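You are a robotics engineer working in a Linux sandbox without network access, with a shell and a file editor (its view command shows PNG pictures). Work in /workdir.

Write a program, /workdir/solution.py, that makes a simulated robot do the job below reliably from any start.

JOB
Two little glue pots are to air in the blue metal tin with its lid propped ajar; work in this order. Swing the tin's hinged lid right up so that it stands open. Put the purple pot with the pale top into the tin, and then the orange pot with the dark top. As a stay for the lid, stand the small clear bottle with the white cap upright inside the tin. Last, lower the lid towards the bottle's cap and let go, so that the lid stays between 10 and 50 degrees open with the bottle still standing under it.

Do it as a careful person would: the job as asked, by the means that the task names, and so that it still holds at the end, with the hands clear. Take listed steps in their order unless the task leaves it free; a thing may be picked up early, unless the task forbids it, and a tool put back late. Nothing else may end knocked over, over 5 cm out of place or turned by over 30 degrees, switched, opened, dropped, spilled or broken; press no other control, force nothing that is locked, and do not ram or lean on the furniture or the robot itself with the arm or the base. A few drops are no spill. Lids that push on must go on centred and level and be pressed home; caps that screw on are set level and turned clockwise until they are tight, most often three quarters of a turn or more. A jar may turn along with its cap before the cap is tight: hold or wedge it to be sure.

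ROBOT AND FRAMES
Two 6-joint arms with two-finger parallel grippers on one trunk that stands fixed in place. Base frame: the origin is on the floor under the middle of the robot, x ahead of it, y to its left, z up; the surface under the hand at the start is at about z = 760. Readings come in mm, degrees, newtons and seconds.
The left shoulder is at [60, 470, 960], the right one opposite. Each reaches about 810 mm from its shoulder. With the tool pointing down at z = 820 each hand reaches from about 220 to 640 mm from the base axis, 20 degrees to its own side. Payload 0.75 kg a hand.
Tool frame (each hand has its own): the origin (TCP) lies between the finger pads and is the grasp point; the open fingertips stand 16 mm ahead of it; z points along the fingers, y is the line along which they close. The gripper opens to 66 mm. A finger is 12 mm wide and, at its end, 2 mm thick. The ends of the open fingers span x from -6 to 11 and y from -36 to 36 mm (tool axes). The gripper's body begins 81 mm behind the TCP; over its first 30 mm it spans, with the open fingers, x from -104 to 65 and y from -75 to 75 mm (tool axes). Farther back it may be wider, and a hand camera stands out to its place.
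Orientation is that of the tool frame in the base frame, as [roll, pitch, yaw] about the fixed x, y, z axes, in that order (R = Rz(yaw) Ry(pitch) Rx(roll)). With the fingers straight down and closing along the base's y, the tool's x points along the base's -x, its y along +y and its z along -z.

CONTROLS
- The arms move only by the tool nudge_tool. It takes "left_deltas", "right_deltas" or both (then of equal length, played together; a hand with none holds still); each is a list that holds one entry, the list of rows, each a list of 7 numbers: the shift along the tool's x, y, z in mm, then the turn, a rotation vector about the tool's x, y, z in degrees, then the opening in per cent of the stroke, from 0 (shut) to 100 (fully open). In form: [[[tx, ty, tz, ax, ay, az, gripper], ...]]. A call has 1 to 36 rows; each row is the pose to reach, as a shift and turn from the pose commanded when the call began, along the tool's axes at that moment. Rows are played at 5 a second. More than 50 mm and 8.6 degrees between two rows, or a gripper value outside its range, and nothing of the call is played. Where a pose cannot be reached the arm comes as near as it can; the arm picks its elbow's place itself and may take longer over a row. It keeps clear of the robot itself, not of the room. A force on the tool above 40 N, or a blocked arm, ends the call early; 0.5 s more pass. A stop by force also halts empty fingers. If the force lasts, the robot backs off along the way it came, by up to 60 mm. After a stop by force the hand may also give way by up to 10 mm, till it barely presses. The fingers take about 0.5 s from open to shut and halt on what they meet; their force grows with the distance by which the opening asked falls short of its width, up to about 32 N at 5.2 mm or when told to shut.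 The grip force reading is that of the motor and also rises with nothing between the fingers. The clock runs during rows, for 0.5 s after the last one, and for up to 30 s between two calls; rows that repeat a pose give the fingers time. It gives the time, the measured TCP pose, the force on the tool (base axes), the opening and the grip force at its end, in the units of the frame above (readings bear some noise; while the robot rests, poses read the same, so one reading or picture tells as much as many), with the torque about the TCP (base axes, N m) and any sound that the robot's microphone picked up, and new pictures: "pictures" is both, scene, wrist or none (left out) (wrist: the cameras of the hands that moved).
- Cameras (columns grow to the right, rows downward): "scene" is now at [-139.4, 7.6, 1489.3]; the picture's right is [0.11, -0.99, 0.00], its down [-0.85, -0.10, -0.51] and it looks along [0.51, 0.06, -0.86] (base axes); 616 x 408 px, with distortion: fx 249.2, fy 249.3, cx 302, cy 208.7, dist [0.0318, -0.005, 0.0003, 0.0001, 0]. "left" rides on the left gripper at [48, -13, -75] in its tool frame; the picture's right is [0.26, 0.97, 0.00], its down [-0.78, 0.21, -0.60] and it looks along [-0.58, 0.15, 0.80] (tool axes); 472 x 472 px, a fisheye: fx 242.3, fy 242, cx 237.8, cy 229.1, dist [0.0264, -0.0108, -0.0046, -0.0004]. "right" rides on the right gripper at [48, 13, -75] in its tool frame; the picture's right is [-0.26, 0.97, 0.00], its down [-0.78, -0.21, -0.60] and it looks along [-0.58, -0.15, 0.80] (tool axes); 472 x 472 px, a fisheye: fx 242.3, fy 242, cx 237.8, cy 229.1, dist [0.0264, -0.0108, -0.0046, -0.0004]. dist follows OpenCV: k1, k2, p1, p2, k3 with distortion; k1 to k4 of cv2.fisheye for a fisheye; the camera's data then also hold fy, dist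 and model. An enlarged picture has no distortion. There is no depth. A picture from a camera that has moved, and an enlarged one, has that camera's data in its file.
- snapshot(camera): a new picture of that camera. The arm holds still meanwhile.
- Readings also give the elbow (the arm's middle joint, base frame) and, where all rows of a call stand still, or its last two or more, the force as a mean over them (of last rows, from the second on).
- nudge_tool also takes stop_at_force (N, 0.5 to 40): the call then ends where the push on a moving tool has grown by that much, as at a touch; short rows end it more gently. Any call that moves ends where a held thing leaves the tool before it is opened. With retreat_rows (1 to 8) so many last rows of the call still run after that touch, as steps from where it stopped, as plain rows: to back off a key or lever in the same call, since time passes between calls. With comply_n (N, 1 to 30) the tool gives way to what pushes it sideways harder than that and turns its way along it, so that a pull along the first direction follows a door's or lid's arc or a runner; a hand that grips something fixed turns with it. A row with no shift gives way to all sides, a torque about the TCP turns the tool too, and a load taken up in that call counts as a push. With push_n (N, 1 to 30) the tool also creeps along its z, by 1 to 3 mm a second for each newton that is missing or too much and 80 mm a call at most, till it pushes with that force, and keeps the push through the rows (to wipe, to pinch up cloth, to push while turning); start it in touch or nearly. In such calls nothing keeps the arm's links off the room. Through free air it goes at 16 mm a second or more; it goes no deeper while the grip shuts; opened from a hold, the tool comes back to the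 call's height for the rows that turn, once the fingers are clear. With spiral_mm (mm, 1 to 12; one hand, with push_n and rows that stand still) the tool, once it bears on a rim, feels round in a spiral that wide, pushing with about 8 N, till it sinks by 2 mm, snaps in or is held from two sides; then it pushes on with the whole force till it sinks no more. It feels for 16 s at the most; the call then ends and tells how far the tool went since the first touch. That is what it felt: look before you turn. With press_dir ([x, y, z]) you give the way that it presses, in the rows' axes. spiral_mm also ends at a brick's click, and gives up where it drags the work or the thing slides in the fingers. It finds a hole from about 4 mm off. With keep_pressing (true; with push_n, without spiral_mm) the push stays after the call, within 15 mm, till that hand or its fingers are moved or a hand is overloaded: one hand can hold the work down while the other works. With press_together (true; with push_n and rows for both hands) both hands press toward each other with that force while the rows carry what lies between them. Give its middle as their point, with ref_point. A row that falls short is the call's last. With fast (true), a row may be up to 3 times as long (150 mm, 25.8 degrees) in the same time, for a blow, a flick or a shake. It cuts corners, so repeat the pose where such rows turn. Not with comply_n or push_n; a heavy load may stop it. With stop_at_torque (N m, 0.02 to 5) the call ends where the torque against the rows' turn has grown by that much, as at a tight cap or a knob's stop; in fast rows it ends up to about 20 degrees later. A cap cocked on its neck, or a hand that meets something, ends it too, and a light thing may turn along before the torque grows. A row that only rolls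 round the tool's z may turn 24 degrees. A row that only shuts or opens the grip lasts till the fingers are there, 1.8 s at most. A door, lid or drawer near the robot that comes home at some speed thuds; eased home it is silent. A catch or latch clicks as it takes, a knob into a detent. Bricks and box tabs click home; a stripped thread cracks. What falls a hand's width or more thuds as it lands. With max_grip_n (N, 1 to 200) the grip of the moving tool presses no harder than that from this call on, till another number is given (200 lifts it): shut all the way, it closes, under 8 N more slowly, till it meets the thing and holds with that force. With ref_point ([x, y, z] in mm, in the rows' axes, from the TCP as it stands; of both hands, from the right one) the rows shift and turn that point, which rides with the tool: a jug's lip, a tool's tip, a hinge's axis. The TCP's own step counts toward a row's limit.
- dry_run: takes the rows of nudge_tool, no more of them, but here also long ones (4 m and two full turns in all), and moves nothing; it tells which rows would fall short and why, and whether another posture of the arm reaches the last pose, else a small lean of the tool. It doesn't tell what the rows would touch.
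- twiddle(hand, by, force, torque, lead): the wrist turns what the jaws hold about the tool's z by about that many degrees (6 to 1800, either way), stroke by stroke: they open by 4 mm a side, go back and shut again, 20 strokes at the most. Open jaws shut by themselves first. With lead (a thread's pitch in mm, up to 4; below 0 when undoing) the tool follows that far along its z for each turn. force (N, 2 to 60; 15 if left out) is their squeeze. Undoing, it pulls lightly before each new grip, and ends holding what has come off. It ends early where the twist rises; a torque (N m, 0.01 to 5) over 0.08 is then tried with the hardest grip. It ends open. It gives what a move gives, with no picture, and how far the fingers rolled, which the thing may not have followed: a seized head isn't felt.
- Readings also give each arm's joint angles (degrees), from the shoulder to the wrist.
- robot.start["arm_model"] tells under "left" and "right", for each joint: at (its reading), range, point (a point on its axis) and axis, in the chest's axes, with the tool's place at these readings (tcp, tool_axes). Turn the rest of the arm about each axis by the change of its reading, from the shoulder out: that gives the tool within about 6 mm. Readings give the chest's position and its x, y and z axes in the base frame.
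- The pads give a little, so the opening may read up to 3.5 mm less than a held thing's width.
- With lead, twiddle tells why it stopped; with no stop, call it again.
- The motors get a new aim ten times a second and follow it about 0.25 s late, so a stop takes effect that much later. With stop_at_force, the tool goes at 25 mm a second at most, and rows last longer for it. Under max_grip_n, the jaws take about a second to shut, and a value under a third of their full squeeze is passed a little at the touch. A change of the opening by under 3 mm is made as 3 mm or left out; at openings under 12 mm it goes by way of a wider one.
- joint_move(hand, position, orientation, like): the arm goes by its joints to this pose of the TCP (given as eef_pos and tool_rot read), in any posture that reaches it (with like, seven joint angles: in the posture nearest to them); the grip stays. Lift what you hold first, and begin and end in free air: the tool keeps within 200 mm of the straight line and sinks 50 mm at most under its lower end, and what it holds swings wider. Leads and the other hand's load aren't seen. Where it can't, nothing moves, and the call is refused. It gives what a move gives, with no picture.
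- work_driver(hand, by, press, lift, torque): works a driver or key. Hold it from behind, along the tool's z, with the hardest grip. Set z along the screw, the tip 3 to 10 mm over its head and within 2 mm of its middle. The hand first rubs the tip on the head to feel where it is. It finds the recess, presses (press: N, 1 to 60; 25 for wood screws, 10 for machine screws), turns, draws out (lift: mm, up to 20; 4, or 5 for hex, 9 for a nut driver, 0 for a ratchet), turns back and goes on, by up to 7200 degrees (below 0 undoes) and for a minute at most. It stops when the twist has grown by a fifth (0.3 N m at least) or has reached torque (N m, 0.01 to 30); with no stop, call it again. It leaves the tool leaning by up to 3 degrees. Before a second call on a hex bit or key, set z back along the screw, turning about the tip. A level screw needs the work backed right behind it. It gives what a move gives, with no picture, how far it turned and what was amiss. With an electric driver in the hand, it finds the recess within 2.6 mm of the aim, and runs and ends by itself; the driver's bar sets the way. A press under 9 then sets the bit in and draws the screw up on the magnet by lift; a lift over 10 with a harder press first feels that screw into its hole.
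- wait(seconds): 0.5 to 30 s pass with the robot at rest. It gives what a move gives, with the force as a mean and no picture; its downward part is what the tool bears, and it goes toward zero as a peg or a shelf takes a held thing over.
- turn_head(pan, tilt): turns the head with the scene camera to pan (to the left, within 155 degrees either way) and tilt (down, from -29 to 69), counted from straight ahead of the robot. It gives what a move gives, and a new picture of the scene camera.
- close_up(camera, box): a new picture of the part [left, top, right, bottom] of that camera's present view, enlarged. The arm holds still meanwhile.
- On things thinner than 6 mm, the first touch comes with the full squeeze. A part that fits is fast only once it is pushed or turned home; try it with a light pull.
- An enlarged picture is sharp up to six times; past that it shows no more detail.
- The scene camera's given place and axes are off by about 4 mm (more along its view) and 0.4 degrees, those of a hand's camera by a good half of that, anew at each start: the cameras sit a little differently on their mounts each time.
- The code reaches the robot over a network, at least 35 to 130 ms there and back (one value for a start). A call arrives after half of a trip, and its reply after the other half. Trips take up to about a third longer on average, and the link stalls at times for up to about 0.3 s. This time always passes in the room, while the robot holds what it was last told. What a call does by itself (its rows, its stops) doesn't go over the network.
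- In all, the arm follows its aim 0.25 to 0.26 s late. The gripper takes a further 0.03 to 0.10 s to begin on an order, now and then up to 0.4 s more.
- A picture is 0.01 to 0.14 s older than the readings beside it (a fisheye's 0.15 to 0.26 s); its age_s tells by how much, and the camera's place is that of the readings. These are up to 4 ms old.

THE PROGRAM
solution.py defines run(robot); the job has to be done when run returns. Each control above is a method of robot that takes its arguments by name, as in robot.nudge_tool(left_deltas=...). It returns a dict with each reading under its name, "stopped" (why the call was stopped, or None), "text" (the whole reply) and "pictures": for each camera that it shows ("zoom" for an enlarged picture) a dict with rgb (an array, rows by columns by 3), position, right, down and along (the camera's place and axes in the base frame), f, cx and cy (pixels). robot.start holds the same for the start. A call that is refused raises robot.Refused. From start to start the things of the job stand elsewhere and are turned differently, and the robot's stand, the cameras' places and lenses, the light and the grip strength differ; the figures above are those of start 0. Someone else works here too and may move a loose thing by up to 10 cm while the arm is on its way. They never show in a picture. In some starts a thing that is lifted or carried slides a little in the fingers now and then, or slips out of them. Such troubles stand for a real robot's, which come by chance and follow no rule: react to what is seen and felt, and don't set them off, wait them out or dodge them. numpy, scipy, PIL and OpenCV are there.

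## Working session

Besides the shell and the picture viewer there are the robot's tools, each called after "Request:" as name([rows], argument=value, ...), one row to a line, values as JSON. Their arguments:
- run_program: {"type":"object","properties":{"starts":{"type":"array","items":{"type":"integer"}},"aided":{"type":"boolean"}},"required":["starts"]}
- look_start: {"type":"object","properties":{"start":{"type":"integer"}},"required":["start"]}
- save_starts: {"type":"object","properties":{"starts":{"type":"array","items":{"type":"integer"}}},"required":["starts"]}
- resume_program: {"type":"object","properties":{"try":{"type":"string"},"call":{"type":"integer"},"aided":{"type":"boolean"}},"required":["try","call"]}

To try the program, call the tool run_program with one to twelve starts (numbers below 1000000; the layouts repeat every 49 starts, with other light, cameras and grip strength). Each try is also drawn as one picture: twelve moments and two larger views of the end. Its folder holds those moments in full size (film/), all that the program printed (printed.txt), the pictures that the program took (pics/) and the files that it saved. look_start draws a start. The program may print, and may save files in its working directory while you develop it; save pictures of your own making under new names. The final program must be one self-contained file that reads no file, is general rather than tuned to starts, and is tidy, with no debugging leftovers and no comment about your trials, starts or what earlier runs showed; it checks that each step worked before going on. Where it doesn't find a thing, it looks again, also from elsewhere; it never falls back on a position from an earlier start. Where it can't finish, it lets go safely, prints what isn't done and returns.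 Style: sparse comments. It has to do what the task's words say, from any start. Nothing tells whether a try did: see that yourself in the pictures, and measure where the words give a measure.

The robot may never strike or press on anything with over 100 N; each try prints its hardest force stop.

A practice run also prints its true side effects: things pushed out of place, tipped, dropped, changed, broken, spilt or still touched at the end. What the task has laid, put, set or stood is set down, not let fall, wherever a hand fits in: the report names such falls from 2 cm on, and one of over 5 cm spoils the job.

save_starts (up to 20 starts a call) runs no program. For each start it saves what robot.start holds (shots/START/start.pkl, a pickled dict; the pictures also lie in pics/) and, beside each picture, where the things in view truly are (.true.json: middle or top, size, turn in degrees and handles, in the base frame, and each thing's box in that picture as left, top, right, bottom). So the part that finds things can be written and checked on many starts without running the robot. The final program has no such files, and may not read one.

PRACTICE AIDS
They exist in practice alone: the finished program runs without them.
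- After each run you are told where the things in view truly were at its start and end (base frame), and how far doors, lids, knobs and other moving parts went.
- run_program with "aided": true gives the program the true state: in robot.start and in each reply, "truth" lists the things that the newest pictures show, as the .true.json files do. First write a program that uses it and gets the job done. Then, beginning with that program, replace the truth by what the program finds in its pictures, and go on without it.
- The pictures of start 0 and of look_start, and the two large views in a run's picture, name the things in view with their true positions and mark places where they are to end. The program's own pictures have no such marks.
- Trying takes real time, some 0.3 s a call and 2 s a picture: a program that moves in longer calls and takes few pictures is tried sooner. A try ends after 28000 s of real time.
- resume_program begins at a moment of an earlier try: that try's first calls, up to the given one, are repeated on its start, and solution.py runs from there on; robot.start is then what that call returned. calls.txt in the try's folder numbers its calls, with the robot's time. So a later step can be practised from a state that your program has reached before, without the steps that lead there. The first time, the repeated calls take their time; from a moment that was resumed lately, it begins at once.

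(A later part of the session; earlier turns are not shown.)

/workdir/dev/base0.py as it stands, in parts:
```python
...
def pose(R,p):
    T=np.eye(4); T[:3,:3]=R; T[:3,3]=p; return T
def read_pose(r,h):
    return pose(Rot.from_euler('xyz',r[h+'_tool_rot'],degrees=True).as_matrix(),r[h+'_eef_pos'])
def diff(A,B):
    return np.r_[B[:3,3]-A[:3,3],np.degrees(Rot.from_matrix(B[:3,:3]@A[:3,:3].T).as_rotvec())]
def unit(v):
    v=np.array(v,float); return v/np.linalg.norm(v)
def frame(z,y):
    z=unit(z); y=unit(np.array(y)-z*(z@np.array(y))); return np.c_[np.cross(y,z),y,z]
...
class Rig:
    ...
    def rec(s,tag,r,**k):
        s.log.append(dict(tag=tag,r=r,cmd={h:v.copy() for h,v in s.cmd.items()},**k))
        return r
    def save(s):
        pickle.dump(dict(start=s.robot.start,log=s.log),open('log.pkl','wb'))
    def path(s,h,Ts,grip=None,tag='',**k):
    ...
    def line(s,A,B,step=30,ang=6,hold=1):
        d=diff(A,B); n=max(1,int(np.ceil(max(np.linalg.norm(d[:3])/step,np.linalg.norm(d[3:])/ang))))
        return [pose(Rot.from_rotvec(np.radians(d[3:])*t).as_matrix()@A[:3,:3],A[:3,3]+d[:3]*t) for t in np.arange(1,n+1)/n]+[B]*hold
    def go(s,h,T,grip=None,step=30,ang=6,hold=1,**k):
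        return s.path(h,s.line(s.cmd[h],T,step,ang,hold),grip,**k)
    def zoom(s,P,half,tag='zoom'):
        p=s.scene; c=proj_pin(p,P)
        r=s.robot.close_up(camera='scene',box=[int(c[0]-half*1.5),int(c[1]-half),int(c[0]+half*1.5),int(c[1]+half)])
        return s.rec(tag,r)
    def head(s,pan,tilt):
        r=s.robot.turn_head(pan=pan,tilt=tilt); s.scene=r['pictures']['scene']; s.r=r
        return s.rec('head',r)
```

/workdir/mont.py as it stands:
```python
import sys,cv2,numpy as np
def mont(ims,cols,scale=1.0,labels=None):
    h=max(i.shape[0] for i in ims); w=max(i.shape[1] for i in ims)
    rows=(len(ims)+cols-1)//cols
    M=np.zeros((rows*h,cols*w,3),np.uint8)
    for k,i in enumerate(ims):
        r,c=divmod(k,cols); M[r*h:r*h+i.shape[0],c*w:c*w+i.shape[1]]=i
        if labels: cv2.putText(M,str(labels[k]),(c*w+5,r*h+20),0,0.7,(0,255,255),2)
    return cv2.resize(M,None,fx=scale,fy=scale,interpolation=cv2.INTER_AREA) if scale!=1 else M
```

View /workdir/pics/m1.png

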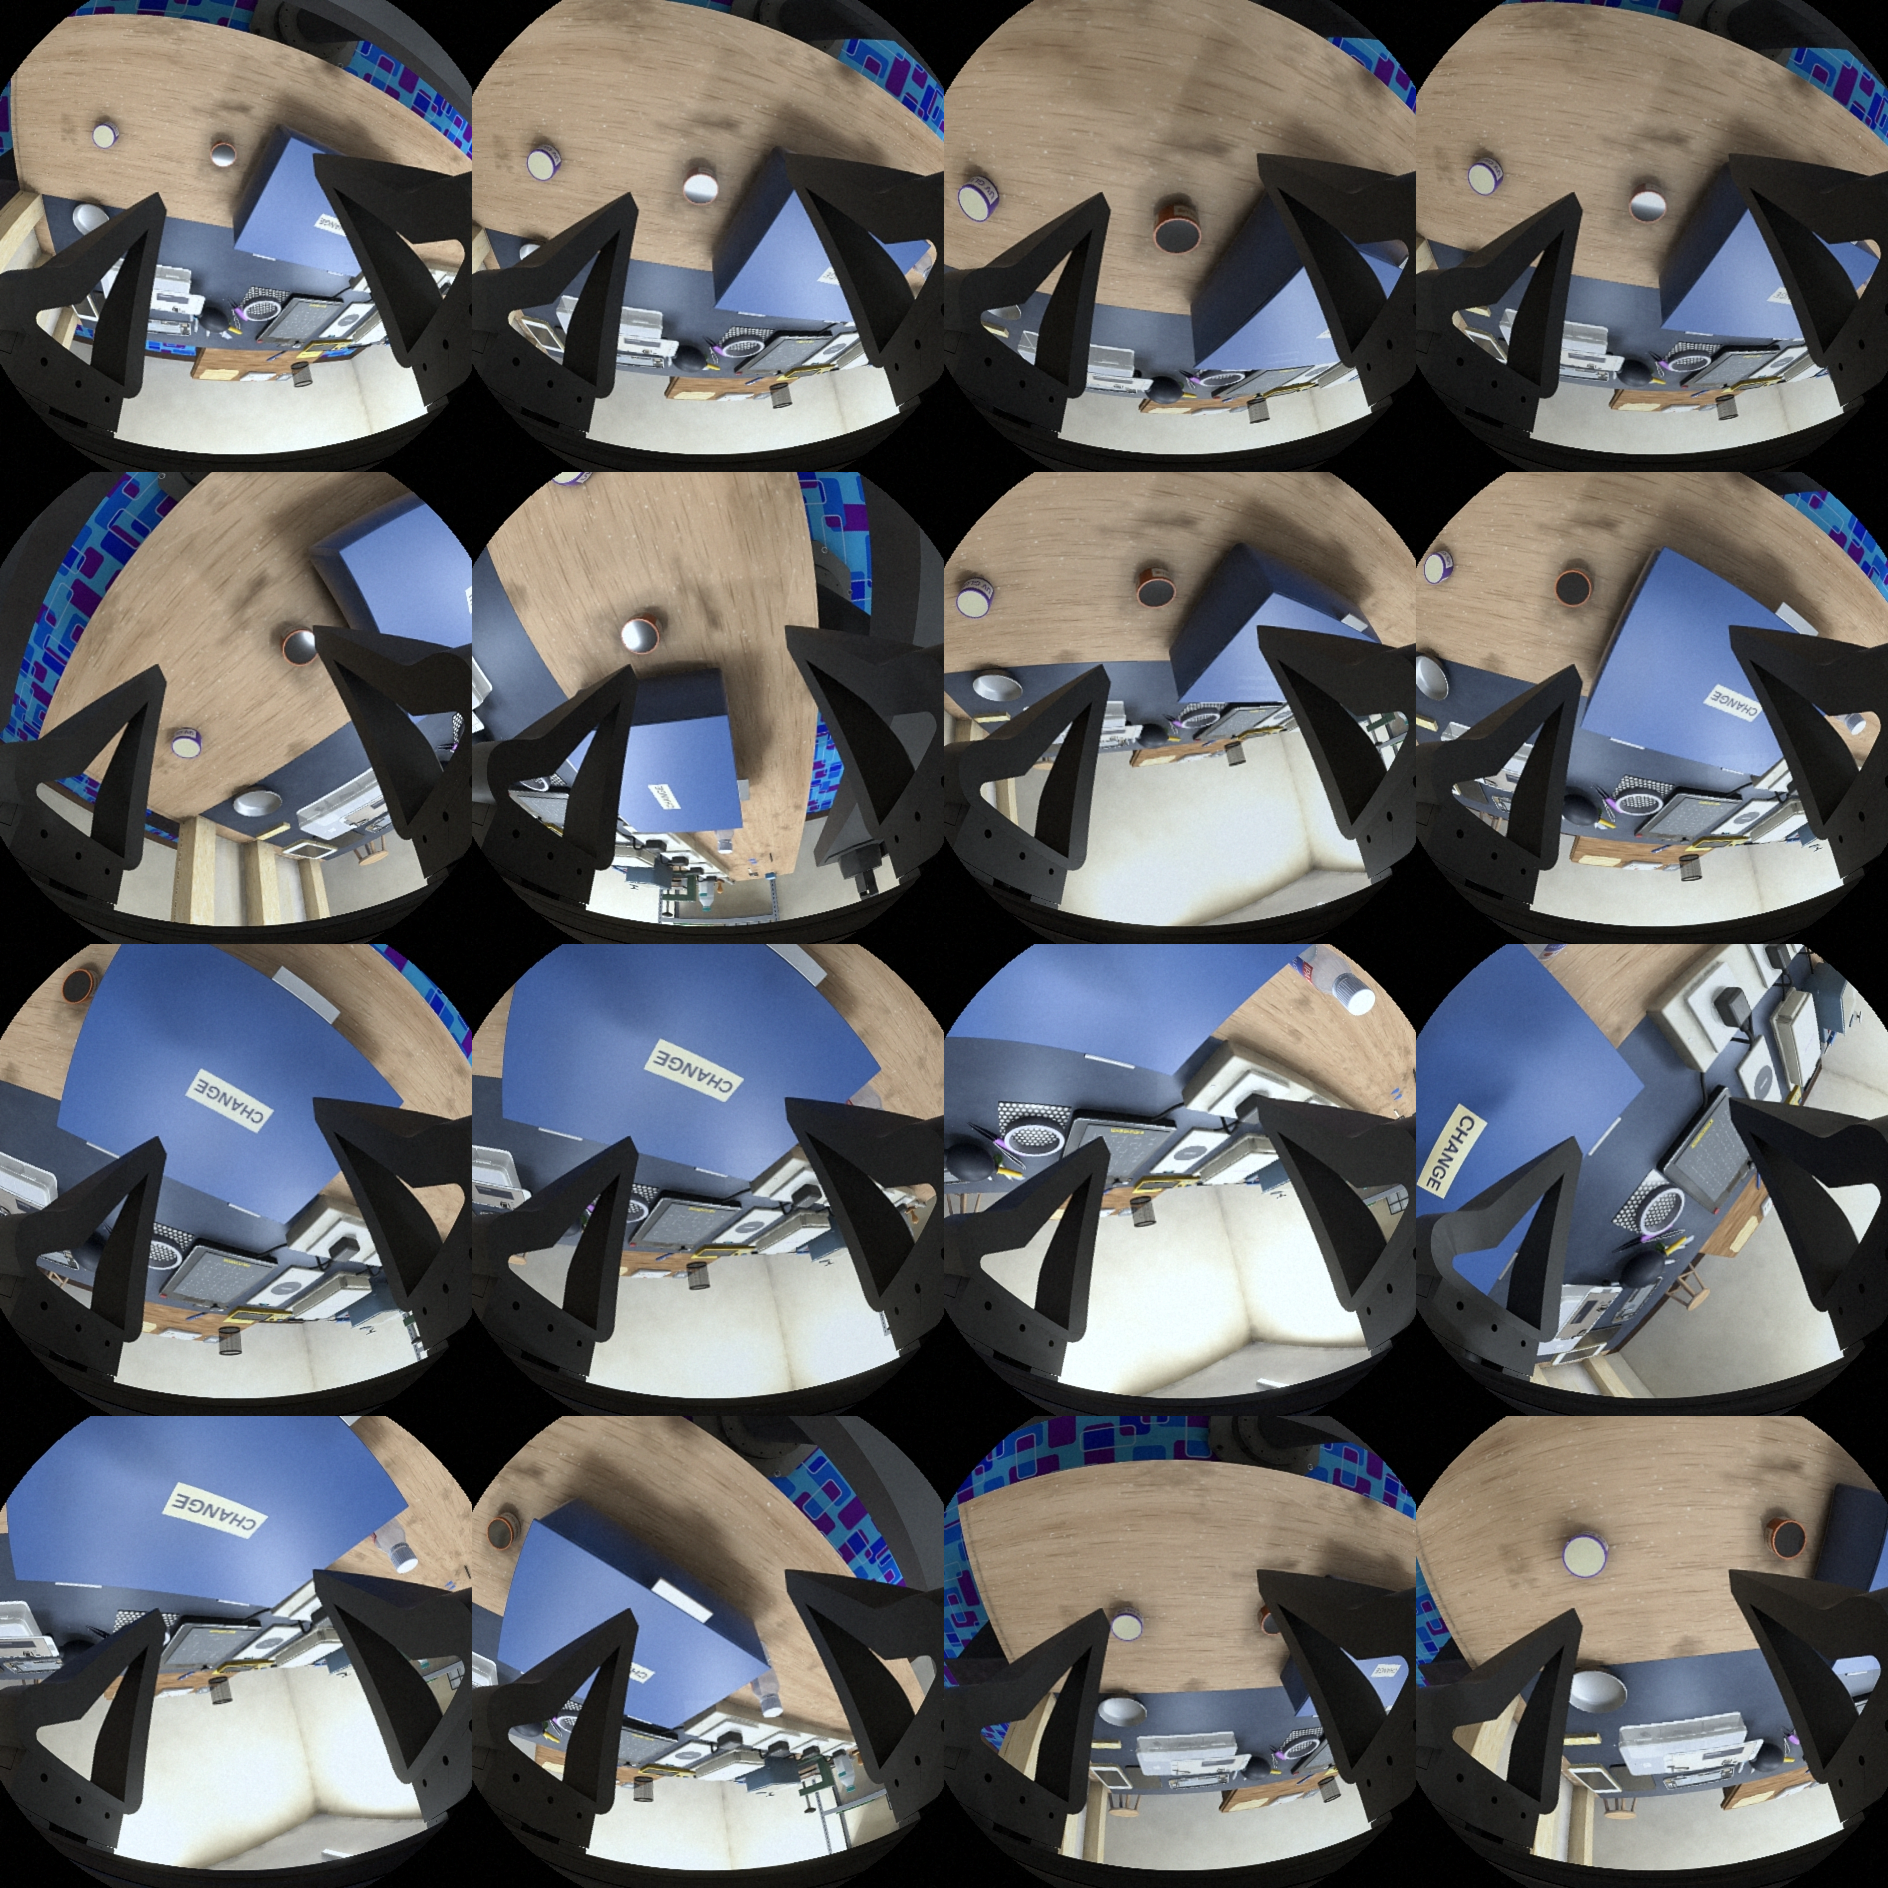

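View /workdir/pics/m2.png

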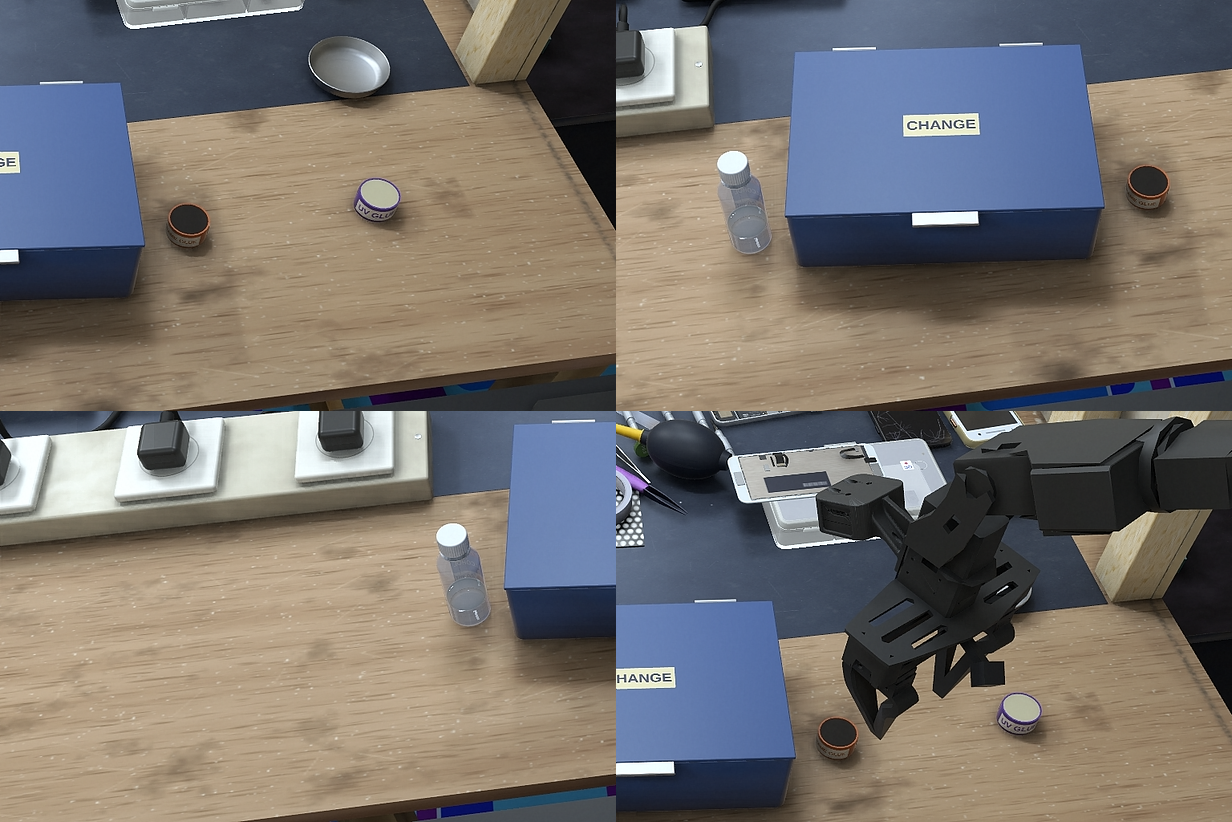

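```bash
cd /workdir/dev && cat > reg0.py <<'E'
import pickle,sys,time
import numpy as np, cv2
from scipy.spatial.transform import Rotation as Rot
from scipy.optimize import least_squares
sys.path.insert(0,'/workdir')
from mont import mont
from base0 import *
class View:
    def __init__(s,pic):
        s.rgb=pic['rgb']; s.p=np.array(pic['position'],float)
        u,_,vt=np.linalg.svd(np.c_[pic['right'],pic['down'],pic['along']]); s.R=u@vt
        s.f=np.array([pic['f'],pic.get('fy',pic['f'])]); s.c=np.array([pic['cx'],pic['cy']])
        s.model=pic.get('model'); s.k=pic.get('dist')
    def project(s,P,R=None,p=None):
        R=s.R if R is None else R; p=s.p if p is None else p
        d=(np.asarray(P,float)-p)@R
        if s.model=='fisheye':
            r=np.hypot(d[...,0],d[...,1])+1e-9; t=np.arctan2(r,d[...,2]); t2=t*t
            k=s.k; m=t*(1+t2*(k[0]+t2*(k[1]+t2*(k[2]+t2*k[3]))))/r
            m=np.where(t>1.25,1e3/r,m)
            xy=d[...,:2]*m[...,None]
        else:
            xy=d[...,:2]/np.maximum(d[...,2:],1e-3)
            if s.model=='radial':
                r2=(xy**2).sum(-1,keepdims=True); xy=xy*(1+r2*(s.k[0]+r2*s.k[1]))
        return xy*s.f+s.c
X0,X1,Y0,Y1=200,620,-560,420
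G=np.stack(np.meshgrid(np.arange(X0,X1),np.arange(Y0,Y1),[760.],indexing='ij'),-1)[:,:,0]
def ortho(v):
    uv=v.project(G).astype(np.float32)
    im=cv2.remap(v.rgb,uv[...,0],uv[...,1],cv2.INTER_LINEAR)
    ok=(uv[...,0]>1)&(uv[...,1]>1)&(uv[...,0]<v.rgb.shape[1]-2)&(uv[...,1]<v.rgb.shape[0]-2)
    return im,ok
def wood(im):
    f=cv2.GaussianBlur(im.astype(np.float32),(0,0),1)+1
    r,g,b=f[...,0],f[...,1],f[...,2]
    return (r>g)&(g>b)&(r/b>1.12)&(r/b<2.1)&(r>45)
def texture(im,ok,s1=1.0,s2=6):
    m=cv2.erode((ok&wood(im)).astype(np.uint8),np.ones((5,5))).astype(np.float32)
    L=np.log(im.astype(np.float32).mean(2)+5)
    a=cv2.GaussianBlur(L*m,(0,0),s1)/(cv2.GaussianBlur(m,(0,0),s1)+1e-4)
    b=cv2.GaussianBlur(L*m,(0,0),s2)/(cv2.GaussianBlur(m,(0,0),s2)+1e-4)
    return np.clip(a-b,-.06,.06)*m,m
def register(v,M,Mm):
    for search,half in((36,20),(8,16),(4,14)):
        im,ok=ortho(v); t,m=texture(im,ok)
        d=G-v.p; rng=np.linalg.norm(d,axis=-1)
        W=[];U=[];Q=[]
        for i in range(half,G.shape[0]-half,14):
            for j in range(half,G.shape[1]-half,14):
                if rng[i,j]>1.9*(v.p[2]-760)+60: continue
                if m[i-half:i+half+1,j-half:j+half+1].mean()<.85 or Mm[i-half:i+half+1,j-half:j+half+1].mean()<.6: continue
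                a,b=max(0,i-half-search),max(0,j-half-search)
                c=cv2.matchTemplate(M[a:i+half+search+1,b:j+half+search+1],t[i-half:i+half+1,j-half:j+half+1],cv2.TM_CCOEFF_NORMED)
                _,q,_,(y,x)=cv2.minMaxLoc(c)
                if q<.35 or not(0<x<c.shape[0]-1 and 0<y<c.shape[1]-1): continue
                dx=.5*(c[x-1,y]-c[x+1,y])/(c[x-1,y]-2*q+c[x+1,y]-1e-9); dy=.5*(c[x,y-1]-c[x,y+1])/(c[x,y-1]-2*q+c[x,y+1]-1e-9)
                W.append([X0+a+x+dx+half,Y0+b+y+dy+half,760]); U.append(G[i,j]); Q.append(q)
        if len(W)<8: return None
        W=np.array(W);U=np.array(U)
        D=U-v.p
        def res(x):
            d=D@Rot.from_rotvec(x[3:]/100).as_matrix().T; p=v.p+x[:3]
            return (p+d*((760-p[2])/d[:,2:])-W)[:,:2].ravel()
        x=np.zeros(6)
        for sc in (search/3,search/8,.6):
            x=least_squares(res,x,loss='cauchy',f_scale=max(sc,.6)).x
        e=np.linalg.norm(res(x).reshape(-1,2),axis=1)
        v.p=v.p+x[:3]; v.R=Rot.from_rotvec(x[3:]/100).as_matrix()@v.R
    return len(W),int((e<1.2).sum()),round(float(np.median(e)),2),round(float(np.median(Q)),2)
def make_map(L):
    M=np.zeros(G.shape[:2],np.float32); Mm=M.copy()
    for e in L:
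        if e['tag']=='map':
            t,m=texture(*ortho(View(e['r']['pictures']['zoom']))); M+=t; Mm+=m
    return M/np.maximum(Mm,1),np.minimum(Mm,1)
if __name__=='__main__':
    D=pickle.load(open(sys.argv[1]+'/log.pkl','rb')); L=D['log']
    M,Mm=make_map(L)
    cv2.imwrite('../pics/map.png',np.clip(128+M*2000,0,255).astype(np.uint8))
    out=[]
    for e in L:
        for h in('left','right'):
            if h in e['r'].get('pictures',{}):
                v=View(e['r']['pictures'][h]); C0=pose(v.R,v.p); t0=time.time()
                q=register(v,M,Mm); T=read_pose(e['r'],h); Tt=pose(v.R,v.p)@np.linalg.inv(C0)@T
                E=np.linalg.inv(T)@Tt
                print(e['tag'].ljust(26),q,'base',diff(T,Tt),'tool',diff(np.eye(4),E),round(time.time()-t0,1))
                out.append((h,e['r'][h+'_joint angles'],T,Tt,q,e['cmd'][h]))
    pickle.dump(out,open(sys.argv[1]+'/reg.pkl','wb'))
E
python3 reg0.py ../runs/006_start3
```

```text
(330, -280, 1000, 0, 0)    (540, 518, 0.26, 0.89) base [-3.04  0.83  5.71  3.91 -0.15 -4.43] tool [ 1.95  2.41 -5.74 -3.07 -2.36  4.47] 0.6
(330, -280, 900, 0, 0)     (414, 393, 0.22, 0.92) base [-2.33 -0.8   3.24  3.51 -0.32 -5.02] tool [ 2.33  0.69 -3.26 -2.63 -2.28  5.04] 0.5
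(330, -280, 830, 0, 0)     (231, 221, 0.22, 0.92) base [-1.48 -1.84  2.18  3.19 -0.63 -5.59] tool [ 2.25 -0.65 -2.2  -2.19 -2.35  5.61] 0.4
(330, -280, 900, 0, 0)     (372, 354, 0.24, 0.92) base [-2.37 -0.49  2.31  3.34 -0.4  -5.13] tool [ 2.28  0.96 -2.25 -2.63 -2.26  5.07] 0.5
(330, -280, 900, 0, 60)    (325, 301, 0.33, 0.91) base [-2.51 -3.59  2.33  3.34 -0.63 -5.02] tool [ 0.8  -4.36 -2.23 -3.35  0.94  4.96] 0.4
(330, -280, 900, 0, -60)   (320, 306, 0.34, 0.91) base [-4.41 -0.05  3.16  3.52 -0.23 -5.07] tool [-0.32  4.44 -3.1   0.5  -3.55  5.03] 0.4
(330, -280, 900, 30, 0)    (328, 313, 0.26, 0.9) base [-0.79 -6.44  8.4   4.34  0.15 -5.09] tool [-0.3  -4.78 -9.47 -0.69 -2.4   6.21] 0.4
(380, -200, 920, 0, 0)     (341, 323, 0.22, 0.92) base [-2.77  0.22  3.47  3.7   0.09 -4.64] tool [ 1.96  1.95 -3.49 -2.86 -2.3   4.66] 0.5
(420, -100, 920, 0, 0)     (161, 158, 0.18, 0.92) base [-3.23  1.33  3.64  3.78  0.5  -4.07] tool [ 1.31  3.22 -3.65 -3.01 -2.34  4.08] 0.4
(420, -100, 920, 20, 0)    (14, 7, 1.3, 0.57) base [ 25.07  46.96  10.53 -12.52   8.91  -2.81] tool [-51.93  14.7    5.63   3.07  15.2    1.89] 0.3
(480, -20, 920, 35, 0)     (52, 11, 2.74, 0.56) base [-58.83  -8.48  40.6   -2.82  -9.97  -8.16] tool [ 15.49  36.93 -59.81  12.21  -4.73   1.6 ] 0.4
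(480, -20, 920, 35, 70)    (25, 22, 0.25, 0.9) base [ 2.37 -5.66  6.93  4.65  2.19 -3.8 ] tool [-5.91 -0.2  -7.12 -2.39  1.    5.84] 0.3
(420, -100, 920, 35, 0)    (16, 4, 2.43, 0.52) base [-47.67  18.37  52.11  -9.33 -11.57  -7.84] tool [-11.54  46.68 -54.89  16.67  -1.46  -1.53] 0.3
(300, -100, 920, 10, 0)    (219, 203, 0.35, 0.89) base [-5.74  2.11  5.22  3.74  1.38 -4.74] tool [ 0.61  5.93 -5.39 -2.48 -2.35  5.17] 0.4
(300, -380, 920, 0, 0)     (401, 384, 0.25, 0.89) base [-0.2  -2.87  3.17  3.23 -1.17 -4.93] tool [ 1.22 -2.6  -3.18 -2.62 -2.27  4.91] 0.5
(400, -380, 880, 0, 0)     (242, 237, 0.21, 0.94) base [ 1.76 -6.01  2.6   2.9  -1.57 -5.16] tool [-0.12 -6.25 -2.64 -2.39 -2.31  5.14] 0.4
(330, -280, 900, 0, 0)     (382, 362, 0.24, 0.92) base [-1.99 -0.96  3.09  3.38 -0.41 -5.12] tool [ 2.23  0.37 -3.05 -2.61 -2.29  5.08] 0.5
```

View /workdir/pics/map.png

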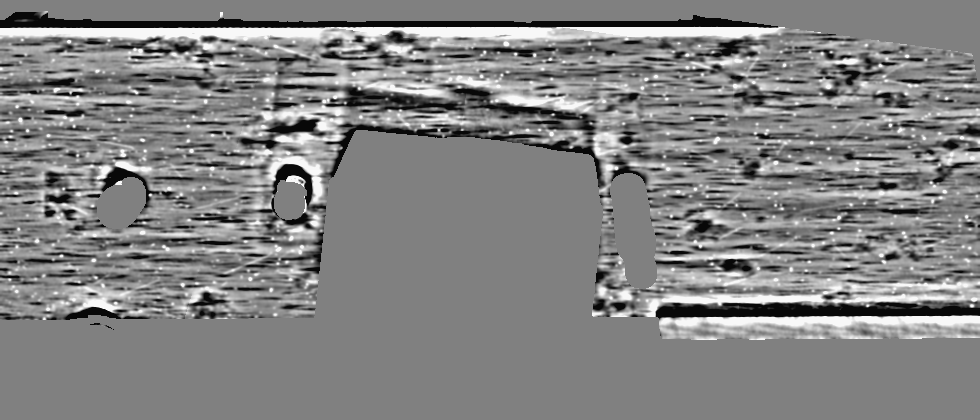

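```bash
cd /workdir/dev && cat > kin0.py <<'E'
import numpy as np
from scipy.spatial.transform import Rotation as Rot
def rx(a): c,s=np.cos(a),np.sin(a); return np.array([[1,0,0],[0,c,-s],[0,s,c]])
def ry(a): c,s=np.cos(a),np.sin(a); return np.array([[c,0,s],[0,1,0],[-s,0,c]])
def rz(a): c,s=np.cos(a),np.sin(a); return np.array([[c,-s,0],[s,c,0],[0,0,1]])
UP=np.array([59.55,0,300.]); FORE=300.; HAND=199.7
TOOL=np.array([[0,0,1.],[0,1,0],[-1,0,0]])
SH={'left':np.array([60,470,960.]),'right':np.array([60,-470,960.])}
SG={'left':np.array([-1,1,1,-1,1,-1.]),'right':np.ones(6)}
def q6(r,h): return np.delete(np.array(r[h+'_joint angles']),2)*SG[h]
def fk(h,q,full=False):
    a=np.radians(q)
    R2=rz(a[0])@ry(a[1]); E=SH[h]+R2@UP
    R3=R2@ry(a[2]-np.pi/2); W=E+R3[:,0]*FORE
    R=R3@rx(a[3])@ry(a[4])@rx(a[5])@TOOL
    T=np.eye(4); T[:3,:3]=R; T[:3,3]=W+R[:,2]*HAND
    return (T,E,W) if full else T
def ik(h,T,near=None):
    W=T[:3,3]-T[:3,2]*HAND-SH[h]
    q1=np.arctan2(W[1],W[0]); r=np.hypot(W[0],W[1]); d=np.hypot(r,W[2]); L=np.linalg.norm(UP)
    c=(L*L+d*d-FORE**2)/(2*L*d)
    if abs(c)>1: return None
    el=np.arctan2(W[2],r)+np.arccos(c)
    q2=np.arctan2(UP[2],UP[0])-el
    pitch=-np.arctan2(W[2]-L*np.sin(el),r-L*np.cos(el))
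    M=(rz(q1)@ry(pitch)).T@T[:3,:3]@TOOL.T
    q5=np.arccos(np.clip(M[0,0],-1,1)); q4=np.arctan2(M[1,0],-M[2,0]); q7=np.arctan2(M[0,1],M[0,2])
    q=np.degrees([q1,q2,pitch-q2+np.pi/2,q4,q5,q7])
    if near is not None:
        f=q.copy(); f[4]*=-1; f[[3,5]]=(f[[3,5]]+360)%360-180
        if np.abs(f-near).sum()<np.abs(q-near).sum(): q=f
    return q
E
cat > a1.py <<'E'
from base0 import *; from kin0 import *
import sys
for s in (0,5,9,20):
    d=pickle.load(open(f'../shots/{s}/start.pkl','rb'))
    for h in('left','right'):
        T=read_pose(d,h); p=d['pictures'][h]
        print(s,h,diff(fk(h,q6(d,h)),T),'cam',T[:3,:3].T@(p['position']-T[:3,3]),T[:3,:3].T@p['along']*100,p['f'],p['cx'],p['cy'],p['dist'],d['arm_model'][h]['point'][1],d['chest position'])
D=pickle.load(open('../runs/006_start3/log.pkl','rb'));prev=q6(D['start'],'right')
for e in D['log']:
    if e.get('hand'):
        h=e['hand'];q=q6(e['r'],h); qc=ik(h,e['cmd'][h],q)
        print(e['tag'].ljust(26),diff(fk(h,q),read_pose(e['r'],h))[:3],'read-cmd',q-qc,'moved',(q-prev).round(0)); prev=q
E
python3 a1.py
```

```text
0 left [-0.21  0.31  0.16  0.   -0.1   0.1 ] cam [ 47.99 -12.8  -75.4 ] [-57.71  15.21  80.23] 242.3 237.8 229.1 [ 0.03 -0.01 -0.   -0.  ] [60.0, 470.0, 0.0] [-0.1, 0.1, 960.0]
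0 right [ 0.28 -0.33 -0.24 -0.07  0.04 -0.12] cam [ 47.14  12.69 -75.26] [-57.74 -15.37  80.19] 242.3 237.8 229.1 [ 0.03 -0.01 -0.   -0.  ] [60.0, -470.0, 0.0] [-0.1, 0.1, 960.0]
5 left [ 0.4  -0.01 -0.12 -0.    0.    0.03] cam [ 47.6  -13.13 -75.33] [-57.75  15.22  80.21] 242.3 237.8 229.1 [ 0.03 -0.01 -0.   -0.  ] [60.0, 470.0, 0.0] [-0.1, 0.1, 960.0]
5 right [ 0.4  -0.01 -0.13 -0.08 -0.06 -0.14] cam [ 47.9   12.99 -75.44] [-57.66 -15.23  80.27] 242.3 237.8 229.1 [ 0.03 -0.01 -0.   -0.  ] [60.0, -470.0, 0.0] [-0.1, 0.1, 960.0]
9 left [ 0.13  0.32 -0.32  0.08 -0.    0.1 ] cam [ 47.7  -12.31 -75.58] [-57.59  15.29  80.3 ] 242.3 237.8 229.1 [ 0.03 -0.01 -0.   -0.  ] [60.0, 470.0, 0.0] [0.2, 0.0, 960.1]
9 right [-0.03  0.2  -0.35  0.06 -0.02  0.07] cam [ 47.99  12.   -75.77] [-57.64 -15.31  80.28] 242.3 237.8 229.1 [ 0.03 -0.01 -0.   -0.  ] [60.0, -470.0, 0.0] [0.2, 0.0, 960.1]
20 left [ 0.28  0.28 -0.33  0.09 -0.04  0.1 ] cam [ 47.4  -12.18 -75.51] [-57.65  15.08  80.32] 242.3 237.8 229.1 [ 0.03 -0.01 -0.   -0.  ] [60.0, 470.0, 0.0] [-0.0, -0.1, 960.1]
20 right [ 0.06  0.21  0.14  0.08 -0.07  0.04] cam [ 48.21  12.16 -75.3 ] [-57.67 -15.47  80.21] 242.3 237.8 229.1 [ 0.03 -0.01 -0.   -0.  ] [60.0, -470.0, 0.0] [-0.0, -0.1, 960.1]
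(330, -280, 1000, 0, 0)    [0.08 0.32 0.35] read-cmd [ 0.27 -0.53 -0.47 -0.1   0.5   0.3 ] moved [ -2.   2.  19.  -0. -22. -37.]
(330, -280, 900, 0, 0)     [ 0.38  0.04 -0.09] read-cmd [ 0.07 -0.67 -0.68 -0.1   0.94 -0.1 ] moved [ -0.   7.  12.   0. -19.  -0.]
(330, -280, 830, 0, 0)     [0.41 0.14 0.37] read-cmd [ 0.17 -0.52 -0.55 -0.2   0.76 -0.  ] moved [  0.   9.   5.  -0. -14.   0.]
(330, -280, 900, 0, 0)     [-0.18  0.09 -0.2 ] read-cmd [ 0.17  1.23  0.12 -0.1   0.24 -0.1 ] moved [ 0. -7. -4.  0. 13. -0.]
(330, -280, 900, 0, 60)    [0.32 0.02 0.36] read-cmd [ 0.07  1.13 -0.08  0.    0.34 -0.1 ] moved [-0. -0. -0.  0.  0. 60.]
(330, -280, 900, 0, -60)   [0.27 0.25 0.5 ] read-cmd [ 0.07  1.03 -0.08  0.    0.04  0.1 ] moved [   0.   -0.    0.    0.   -0. -120.]
(330, -280, 900, 30, 0)    [-0.06 -0.25 -0.07] read-cmd [-0.13  0.72 -0.44  0.7   0.52 -0.8 ] moved [ -0. -14.  22.   1. -38.  59.]
(380, -200, 920, 0, 0)     [ 0.02  0.17 -0.3 ] read-cmd [ 0.14 -0.4   0.37 -0.3  -0.17  0.2 ] moved [  5.  26. -44.  -1.  47.   1.]
(420, -100, 920, 0, 0)     [-0.05  0.35 -0.03] read-cmd [ 0.02 -0.28  0.4  -0.2  -0.02  0.2 ] moved [  6.  19. -31.   0.  12.   0.]
(420, -100, 920, 20, 0)    [-0.1  -0.17 -0.57] read-cmd [ 0.02  2.01 -0.79 -0.3   0.78  0.1 ] moved [  0. -11.  23.  -0. -30.  -0.]
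(480, -20, 920, 35, 0)     [ 0.14 -0.53  0.02] read-cmd [ 0.03  0.04 -0.03 -0.4   0.79  0.3 ] moved [  1.  10. -14.  -0. -12.   0.]
(480, -20, 920, 35, 70)    [ 0.2  -0.06  0.12] read-cmd [ 0.03  0.14 -0.23 -0.2   0.49 -0.2 ] moved [ 0.  0. -0.  0. -0. 70.]
(420, -100, 920, 35, 0)    [-0.13  0.07 -0.17] read-cmd [ 0.12  1.73 -0.49 -1.    0.55  1.2 ] moved [ -1. -16.  29.  -1. -11. -69.]
(300, -100, 920, 10, 0)    [ 0.32 -0.14 -0.28] read-cmd [-0.03  1.32  0.18 -0.4   0.2   0.2 ] moved [11. -2. -3.  1. 31. -1.]
(300, -380, 920, 0, 0)     [0.07 0.32 0.37] read-cmd [-0.26  0.8  -0.44  0.3  -0.06 -0.7 ] moved [-37. -27.  32.   1.   4.  -1.]
(400, -380, 880, 0, 0)     [-0.03  0.22 -0.26] read-cmd [ 0.17 -0.81  0.71  0.4   0.2  -0.5 ] moved [ -5.  19. -15.   0.  -5.   0.]
(330, -280, 900, 0, 0)     [ 0.1   0.22 -0.22] read-cmd [-0.43  1.33 -0.48  0.1   0.14 -0.6 ] moved [20. -4.  2. -0.  2. -0.]
```

```bash
cd /workdir/dev && cat > e2.py <<'E'
def run(robot):
    g=Rig(robot)
    g.head(-20,20)
    h='right'
    cam=g.scene['position']
    p=np.array([330,-230,1250.])
    v=unit(p-cam)
    z=unit(np.cross(v,[0,0,1]))*-1
    z=unit(z)
    print(z)
    def jm(T):
        r=robot.joint_move(hand=h,position=list(map(float,T[:3,3])),orientation=list(map(float,Rot.from_matrix(T[:3,:3]).as_euler('xyz',degrees=True))))
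        g.cmd[h]=T; g.rec('jm',r,hand=h); print(r['text'])
    for name,y in (('y',v),('x',np.cross(z,v))):
      for gr in (100,0):
        T=pose(frame(z,y),p)
        if np.dot(T[:3,0],[0,0,1])>0.5: T=pose(frame(z,-y),p)
        if gr==100: jm(T)
        g.go(h,T,grip=gr,hold=5,tag='pose')
        g.zoom(p-z*110,70,'grip'+name)
        g.zoom(p-z*25,30,'tip'+name)
    g.save()
E
cat base0.py e2.py > ../solution.py
```

```text
(no output)
```

Request:
run_program(starts=[3])

```text
start 3: the program ran to its end; ended at 16 s after 15 calls; force stops 0; side effects: none; picture: runs/007_start3/film.png
truly, at the start (base frame, mm): cash tin lid middle [427.0, -89.0, 832.0], turned to -0.0 degrees (shut 0.0, open 105.0); uv glue pot middle [395.0, -422.0, 769.0], turned 71.0 degrees; cash tin middle [428.0, -89.0, 795.0], turned -96.0 degrees; frame glue pot middle [391.0, -257.0, 769.0], turned 43.0 degrees; alcohol bottle middle [392.0, 73.0, 808.0], turned 73.0 degrees; uv curing lamp plug middle [565.0, 470.0, 802.0], turned 90.0 degrees; opening pick middle [402.0, 600.0, 760.0], turned 90.0 degrees; wireless charging pad plug middle [565.0, 320.0, 802.0], turned 90.0 degrees; nylon spudger middle [330.0, 600.0, 762.0], turned 90.0 degrees; ultrasonic bath plug middle [565.0, 660.0, 802.0], turned 90.0 degrees; opening pick middle [402.0, 660.0, 760.0], turned 90.0 degrees; uv curing lamp cord middle [637.0, 434.0, 778.0]; lid middle [392.0, 73.0, 852.0], turned 73.0 degrees; ultrasonic bath cord middle [649.0, 621.0, 777.0]
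truly, at the end (base frame, mm): cash tin lid middle [427.0, -89.0, 832.0], turned to -0.0 degrees (shut 0.0, open 105.0); uv glue pot middle [395.0, -422.0, 769.0], turned 71.0 degrees; cash tin middle [428.0, -89.0, 795.0], turned -96.0 degrees; frame glue pot middle [391.0, -257.0, 769.0], turned 43.0 degrees; alcohol bottle middle [392.0, 73.0, 808.0], turned 73.0 degrees; uv curing lamp plug middle [565.0, 470.0, 802.0], turned 90.0 degrees; opening pick middle [402.0, 600.0, 760.0], turned 90.0 degrees; wireless charging pad plug middle [565.0, 320.0, 802.0], turned 90.0 degrees; nylon spudger middle [330.0, 600.0, 762.0], turned 90.0 degrees; ultrasonic bath plug middle [565.0, 660.0, 802.0], turned 90.0 degrees; opening pick middle [402.0, 660.0, 760.0], turned 90.0 degrees; uv curing lamp cord middle [637.0, 434.0, 778.0]; ultrasonic bath cord middle [649.0, 621.0, 777.0]
truly, parts that move: cash tin lid turns from 0 (shut) to 105 (open) degrees: -0 at the start, -0 to -0 on the way, -0 at the end
[ 0.4   0.91 -0.  ]
time_s: 4.0
left_eef_pos: [397.1, 469.4, 1113.8]
left_tool_rot: [179.9, -0.6, -179.9]
left_force: [3.0, 0.0, 2.1]
left_wrist_torque: [-0.06, 0.11, 0.0]
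left_grip_width: 65.9
left_gripper_force: 0.0
left_joint angles: [0.1, -3.1, 0.0, 83.3, -0.1, 100.4, 0.1]
left_elbow: [103.0, 470.1, 1263.0]
right_eef_pos: [334.8, -227.1, 1241.5]
right_tool_rot: [92.2, 57.9, 158.7]
right_force: [11.4, 3.3, 6.3]
right_wrist_torque: [-0.11, -0.01, 0.36]
right_grip_width: 65.9
right_gripper_force: 0.2
right_joint angles: [16.8, -29.3, 0.0, 120.3, 89.2, 50.1, -58.2]
right_elbow: [-31.1, -497.0, 1251.1]
chest position: [0.0, -0.1, 960.1]
chest axes: [[1.0, 0.0, 0.0], [0.0, 1.0, 0.0], [0.0, 0.0, 1.0]]
head pan, tilt: [-20.0, 20.0]
pose right err [ 5.5   1.7  -8.7  -0.72  1.13  0.12] q [16.8, -29.6, 0.0, 120.5, 89.3, 49.6, -58.4] F [11.2, 0.1, 5.0] w 65.9 
pose right err [ 5.3   1.6  -8.7  -0.72  1.13  0.12] q [16.8, -29.6, 0.0, 120.6, 89.3, 49.5, -58.4] F [5.4, 2.7, 1.3] w 0.0 
time_s: 10.5
left_eef_pos: [396.7, 469.3, 1113.7]
left_tool_rot: [179.9, -0.6, 180.0]
left_force: [1.0, 0.5, 1.3]
left_wrist_torque: [-0.05, 0.09, -0.01]
left_grip_width: 65.9
left_gripper_force: 0.0
left_joint angles: [0.1, -3.1, 0.0, 83.4, -0.1, 100.4, 0.1]
left_elbow: [103.0, 470.1, 1263.0]
right_eef_pos: [335.5, -228.5, 1241.6]
right_tool_rot: [-91.2, 31.9, -24.4]
right_force: [8.3, 1.5, 3.5]
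right_wrist_torque: [-0.15, -0.04, 0.19]
right_grip_width: 0.0
right_gripper_force: 24.7
right_joint angles: [16.8, -29.6, 0.0, 120.6, 89.5, 49.3, -148.5]
right_elbow: [-32.1, -497.9, 1250.2]
chest position: [0.0, -0.1, 960.1]
chest axes: [[1.0, 0.0, 0.0], [0.0, 1.0, 0.0], [0.0, 0.0, 1.0]]
head pan, tilt: [-20.0, 20.0]
pose right err [ 5.3   1.5  -8.3  -0.62  1.11  0.03] q [16.8, -29.7, 0.0, 120.6, 89.5, 49.3, -148.5] F [6.7, 1.7, 0.5] w 65.9 
pose right err [ 5.1   1.4  -8.3  -0.59  0.98 -0.02] q [16.8, -29.7, 0.0, 120.7, 89.5, 49.3, -148.5] F [4.9, 1.9, 1.2] w 0.0
```

```bash
cd /workdir/dev; cat > a2.py <<'E'
from reg0 import *
D=pickle.load(open('../runs/007_start3/log.pkl','rb'));ims=[]
for e in D['log']:
    if e['tag'] in('pose',): T=read_pose(e['r'],'right')
    if e['tag'][:3] in('gri','tip'):
        v=View(e['r']['pictures']['zoom'])
        big=e['tag'][0]=='g'; s=0.6 if big else 0.25
        zs=np.arange(-300,40,s) if big else np.arange(-110,32,s); us=np.arange(-120,120,s) if big else np.arange(-50,50,s)
        U,Z=np.meshgrid(us,zs,indexing='ij')
        P=np.stack([U,0*U,Z],-1) if e['tag'][-1]=='y' else np.stack([0*U,U,Z],-1)
        uv=v.project(P@T[:3,:3].T+T[:3,3]).astype(np.float32)
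        im=cv2.remap(v.rgb,uv[...,0],uv[...,1],cv2.INTER_CUBIC)[...,::-1]
        im=(255*(im/255.)**.6).astype(np.uint8).copy()
        st=20 if big else 10
        for z in range(-300,40,st):
            j=int((z-zs[0])/s); cv2.line(im,(j,0),(j,8),(0,0,255),1); im[::6,j:j+1]=(0,255,255) if 0<=j<im.shape[1] else 0
            if z%(2*st)==0: cv2.putText(im,str(z),(j-12,20),0,.35,(0,0,255),1)
        for u in range(-120,120,st):
            i=int((u-us[0])/s)
            if 0<=i<im.shape[0]: im[i:i+1,::6]=(0,255,255); cv2.putText(im,str(u),(0,i+4),0,.35,(0,0,255),1)
        ims.append(im)
cv2.imwrite('../pics/m1.png',mont([ims[i] for i in (0,1,3,4,5,7)],3))
E
python3 a2.py
```

```text
(no output)
```

View /workdir/pics/m1.png

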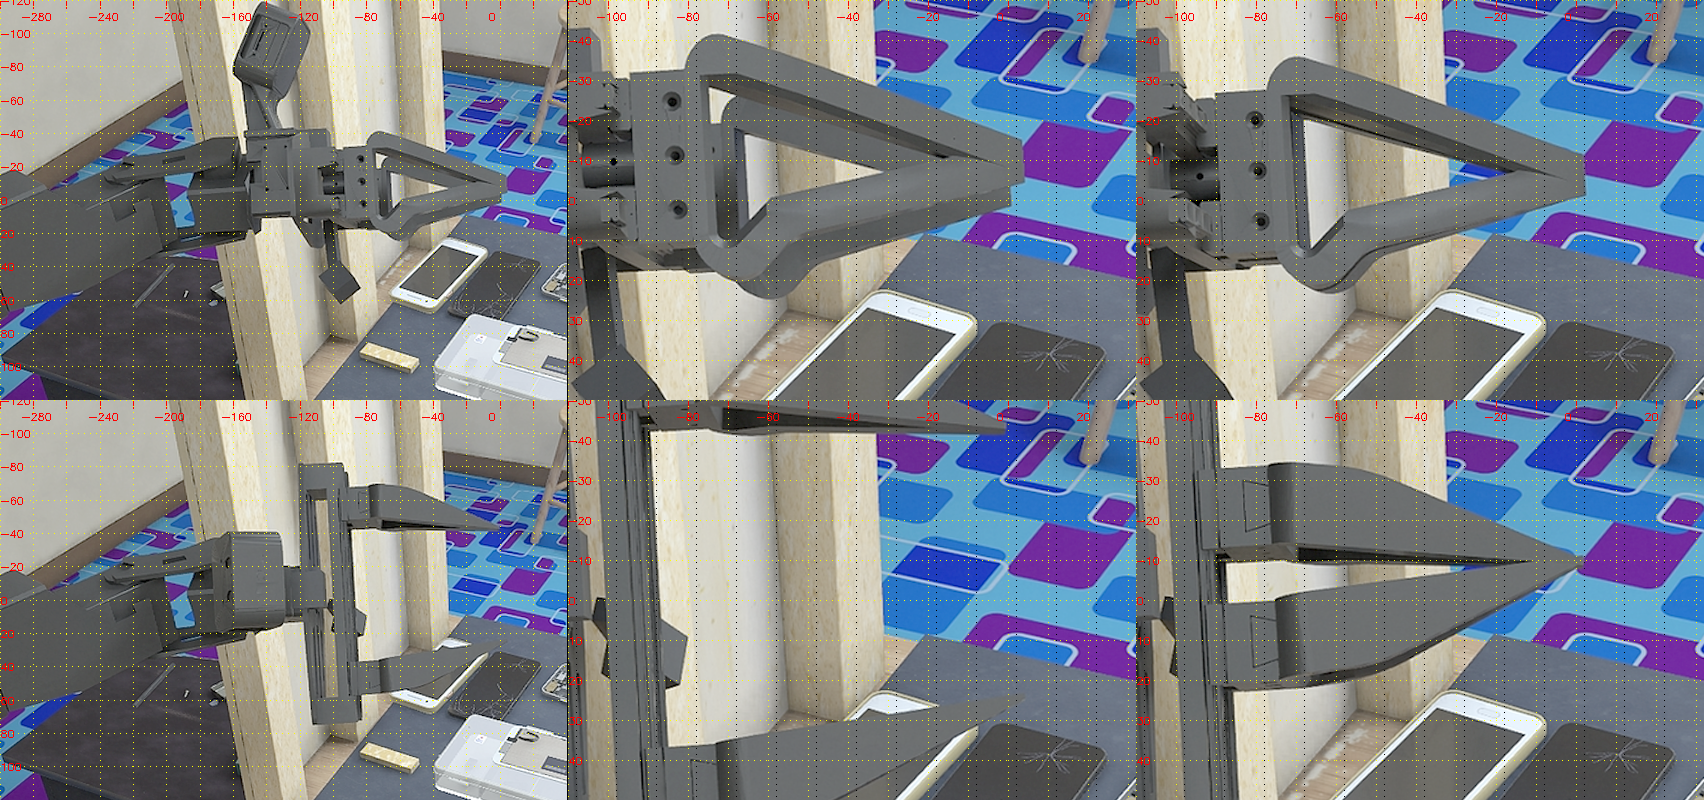

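```bash
cd /workdir/dev; cat > a3.py <<'E'
from reg0 import *
ims=[];acc={}
s_=0.125
xs=np.arange(-20,20,s_); ys=np.arange(-50,50,s_)
X,Y=np.meshgrid(xs,ys,indexing='ij')
for h in('left','right'):
  A=[]
  for s in range(49):
    d=pickle.load(open(f'../shots/{s}/start.pkl','rb'))
    v=View(d['pictures'][h]); T=read_pose(d,h)
    P=np.stack([X,Y,0*X+16],-1)
    uv=v.project(P@T[:3,:3].T+T[:3,3]).astype(np.float32)
    im=cv2.remap(v.rgb,uv[...,0],uv[...,1],cv2.INTER_CUBIC)[...,::-1]
    A.append(im)
  A=np.array(A)
  for im in (A[0],A[3],np.median(A,0)):
    im=(255*(im/255.)**.6).astype(np.uint8).copy()
    for x in range(-15,20,5):
        i=int((x-xs[0])/s_); im[i,::5]=(0,255,255); cv2.putText(im,str(x),(380,i),0,.4,(0,0,255),1)
    for y in range(-45,50,5):
        j=int((y-ys[0])/s_); im[::5,j]=(0,255,255); cv2.putText(im,str(y),(j-8,12),0,.4,(0,0,255),1)
    ims.append(im)
cv2.imwrite('../pics/m1.png',mont([ims[i] for i in (0,3,1,4,2,5)],2))
E
python3 a3.py
```

```text
(no output)
```

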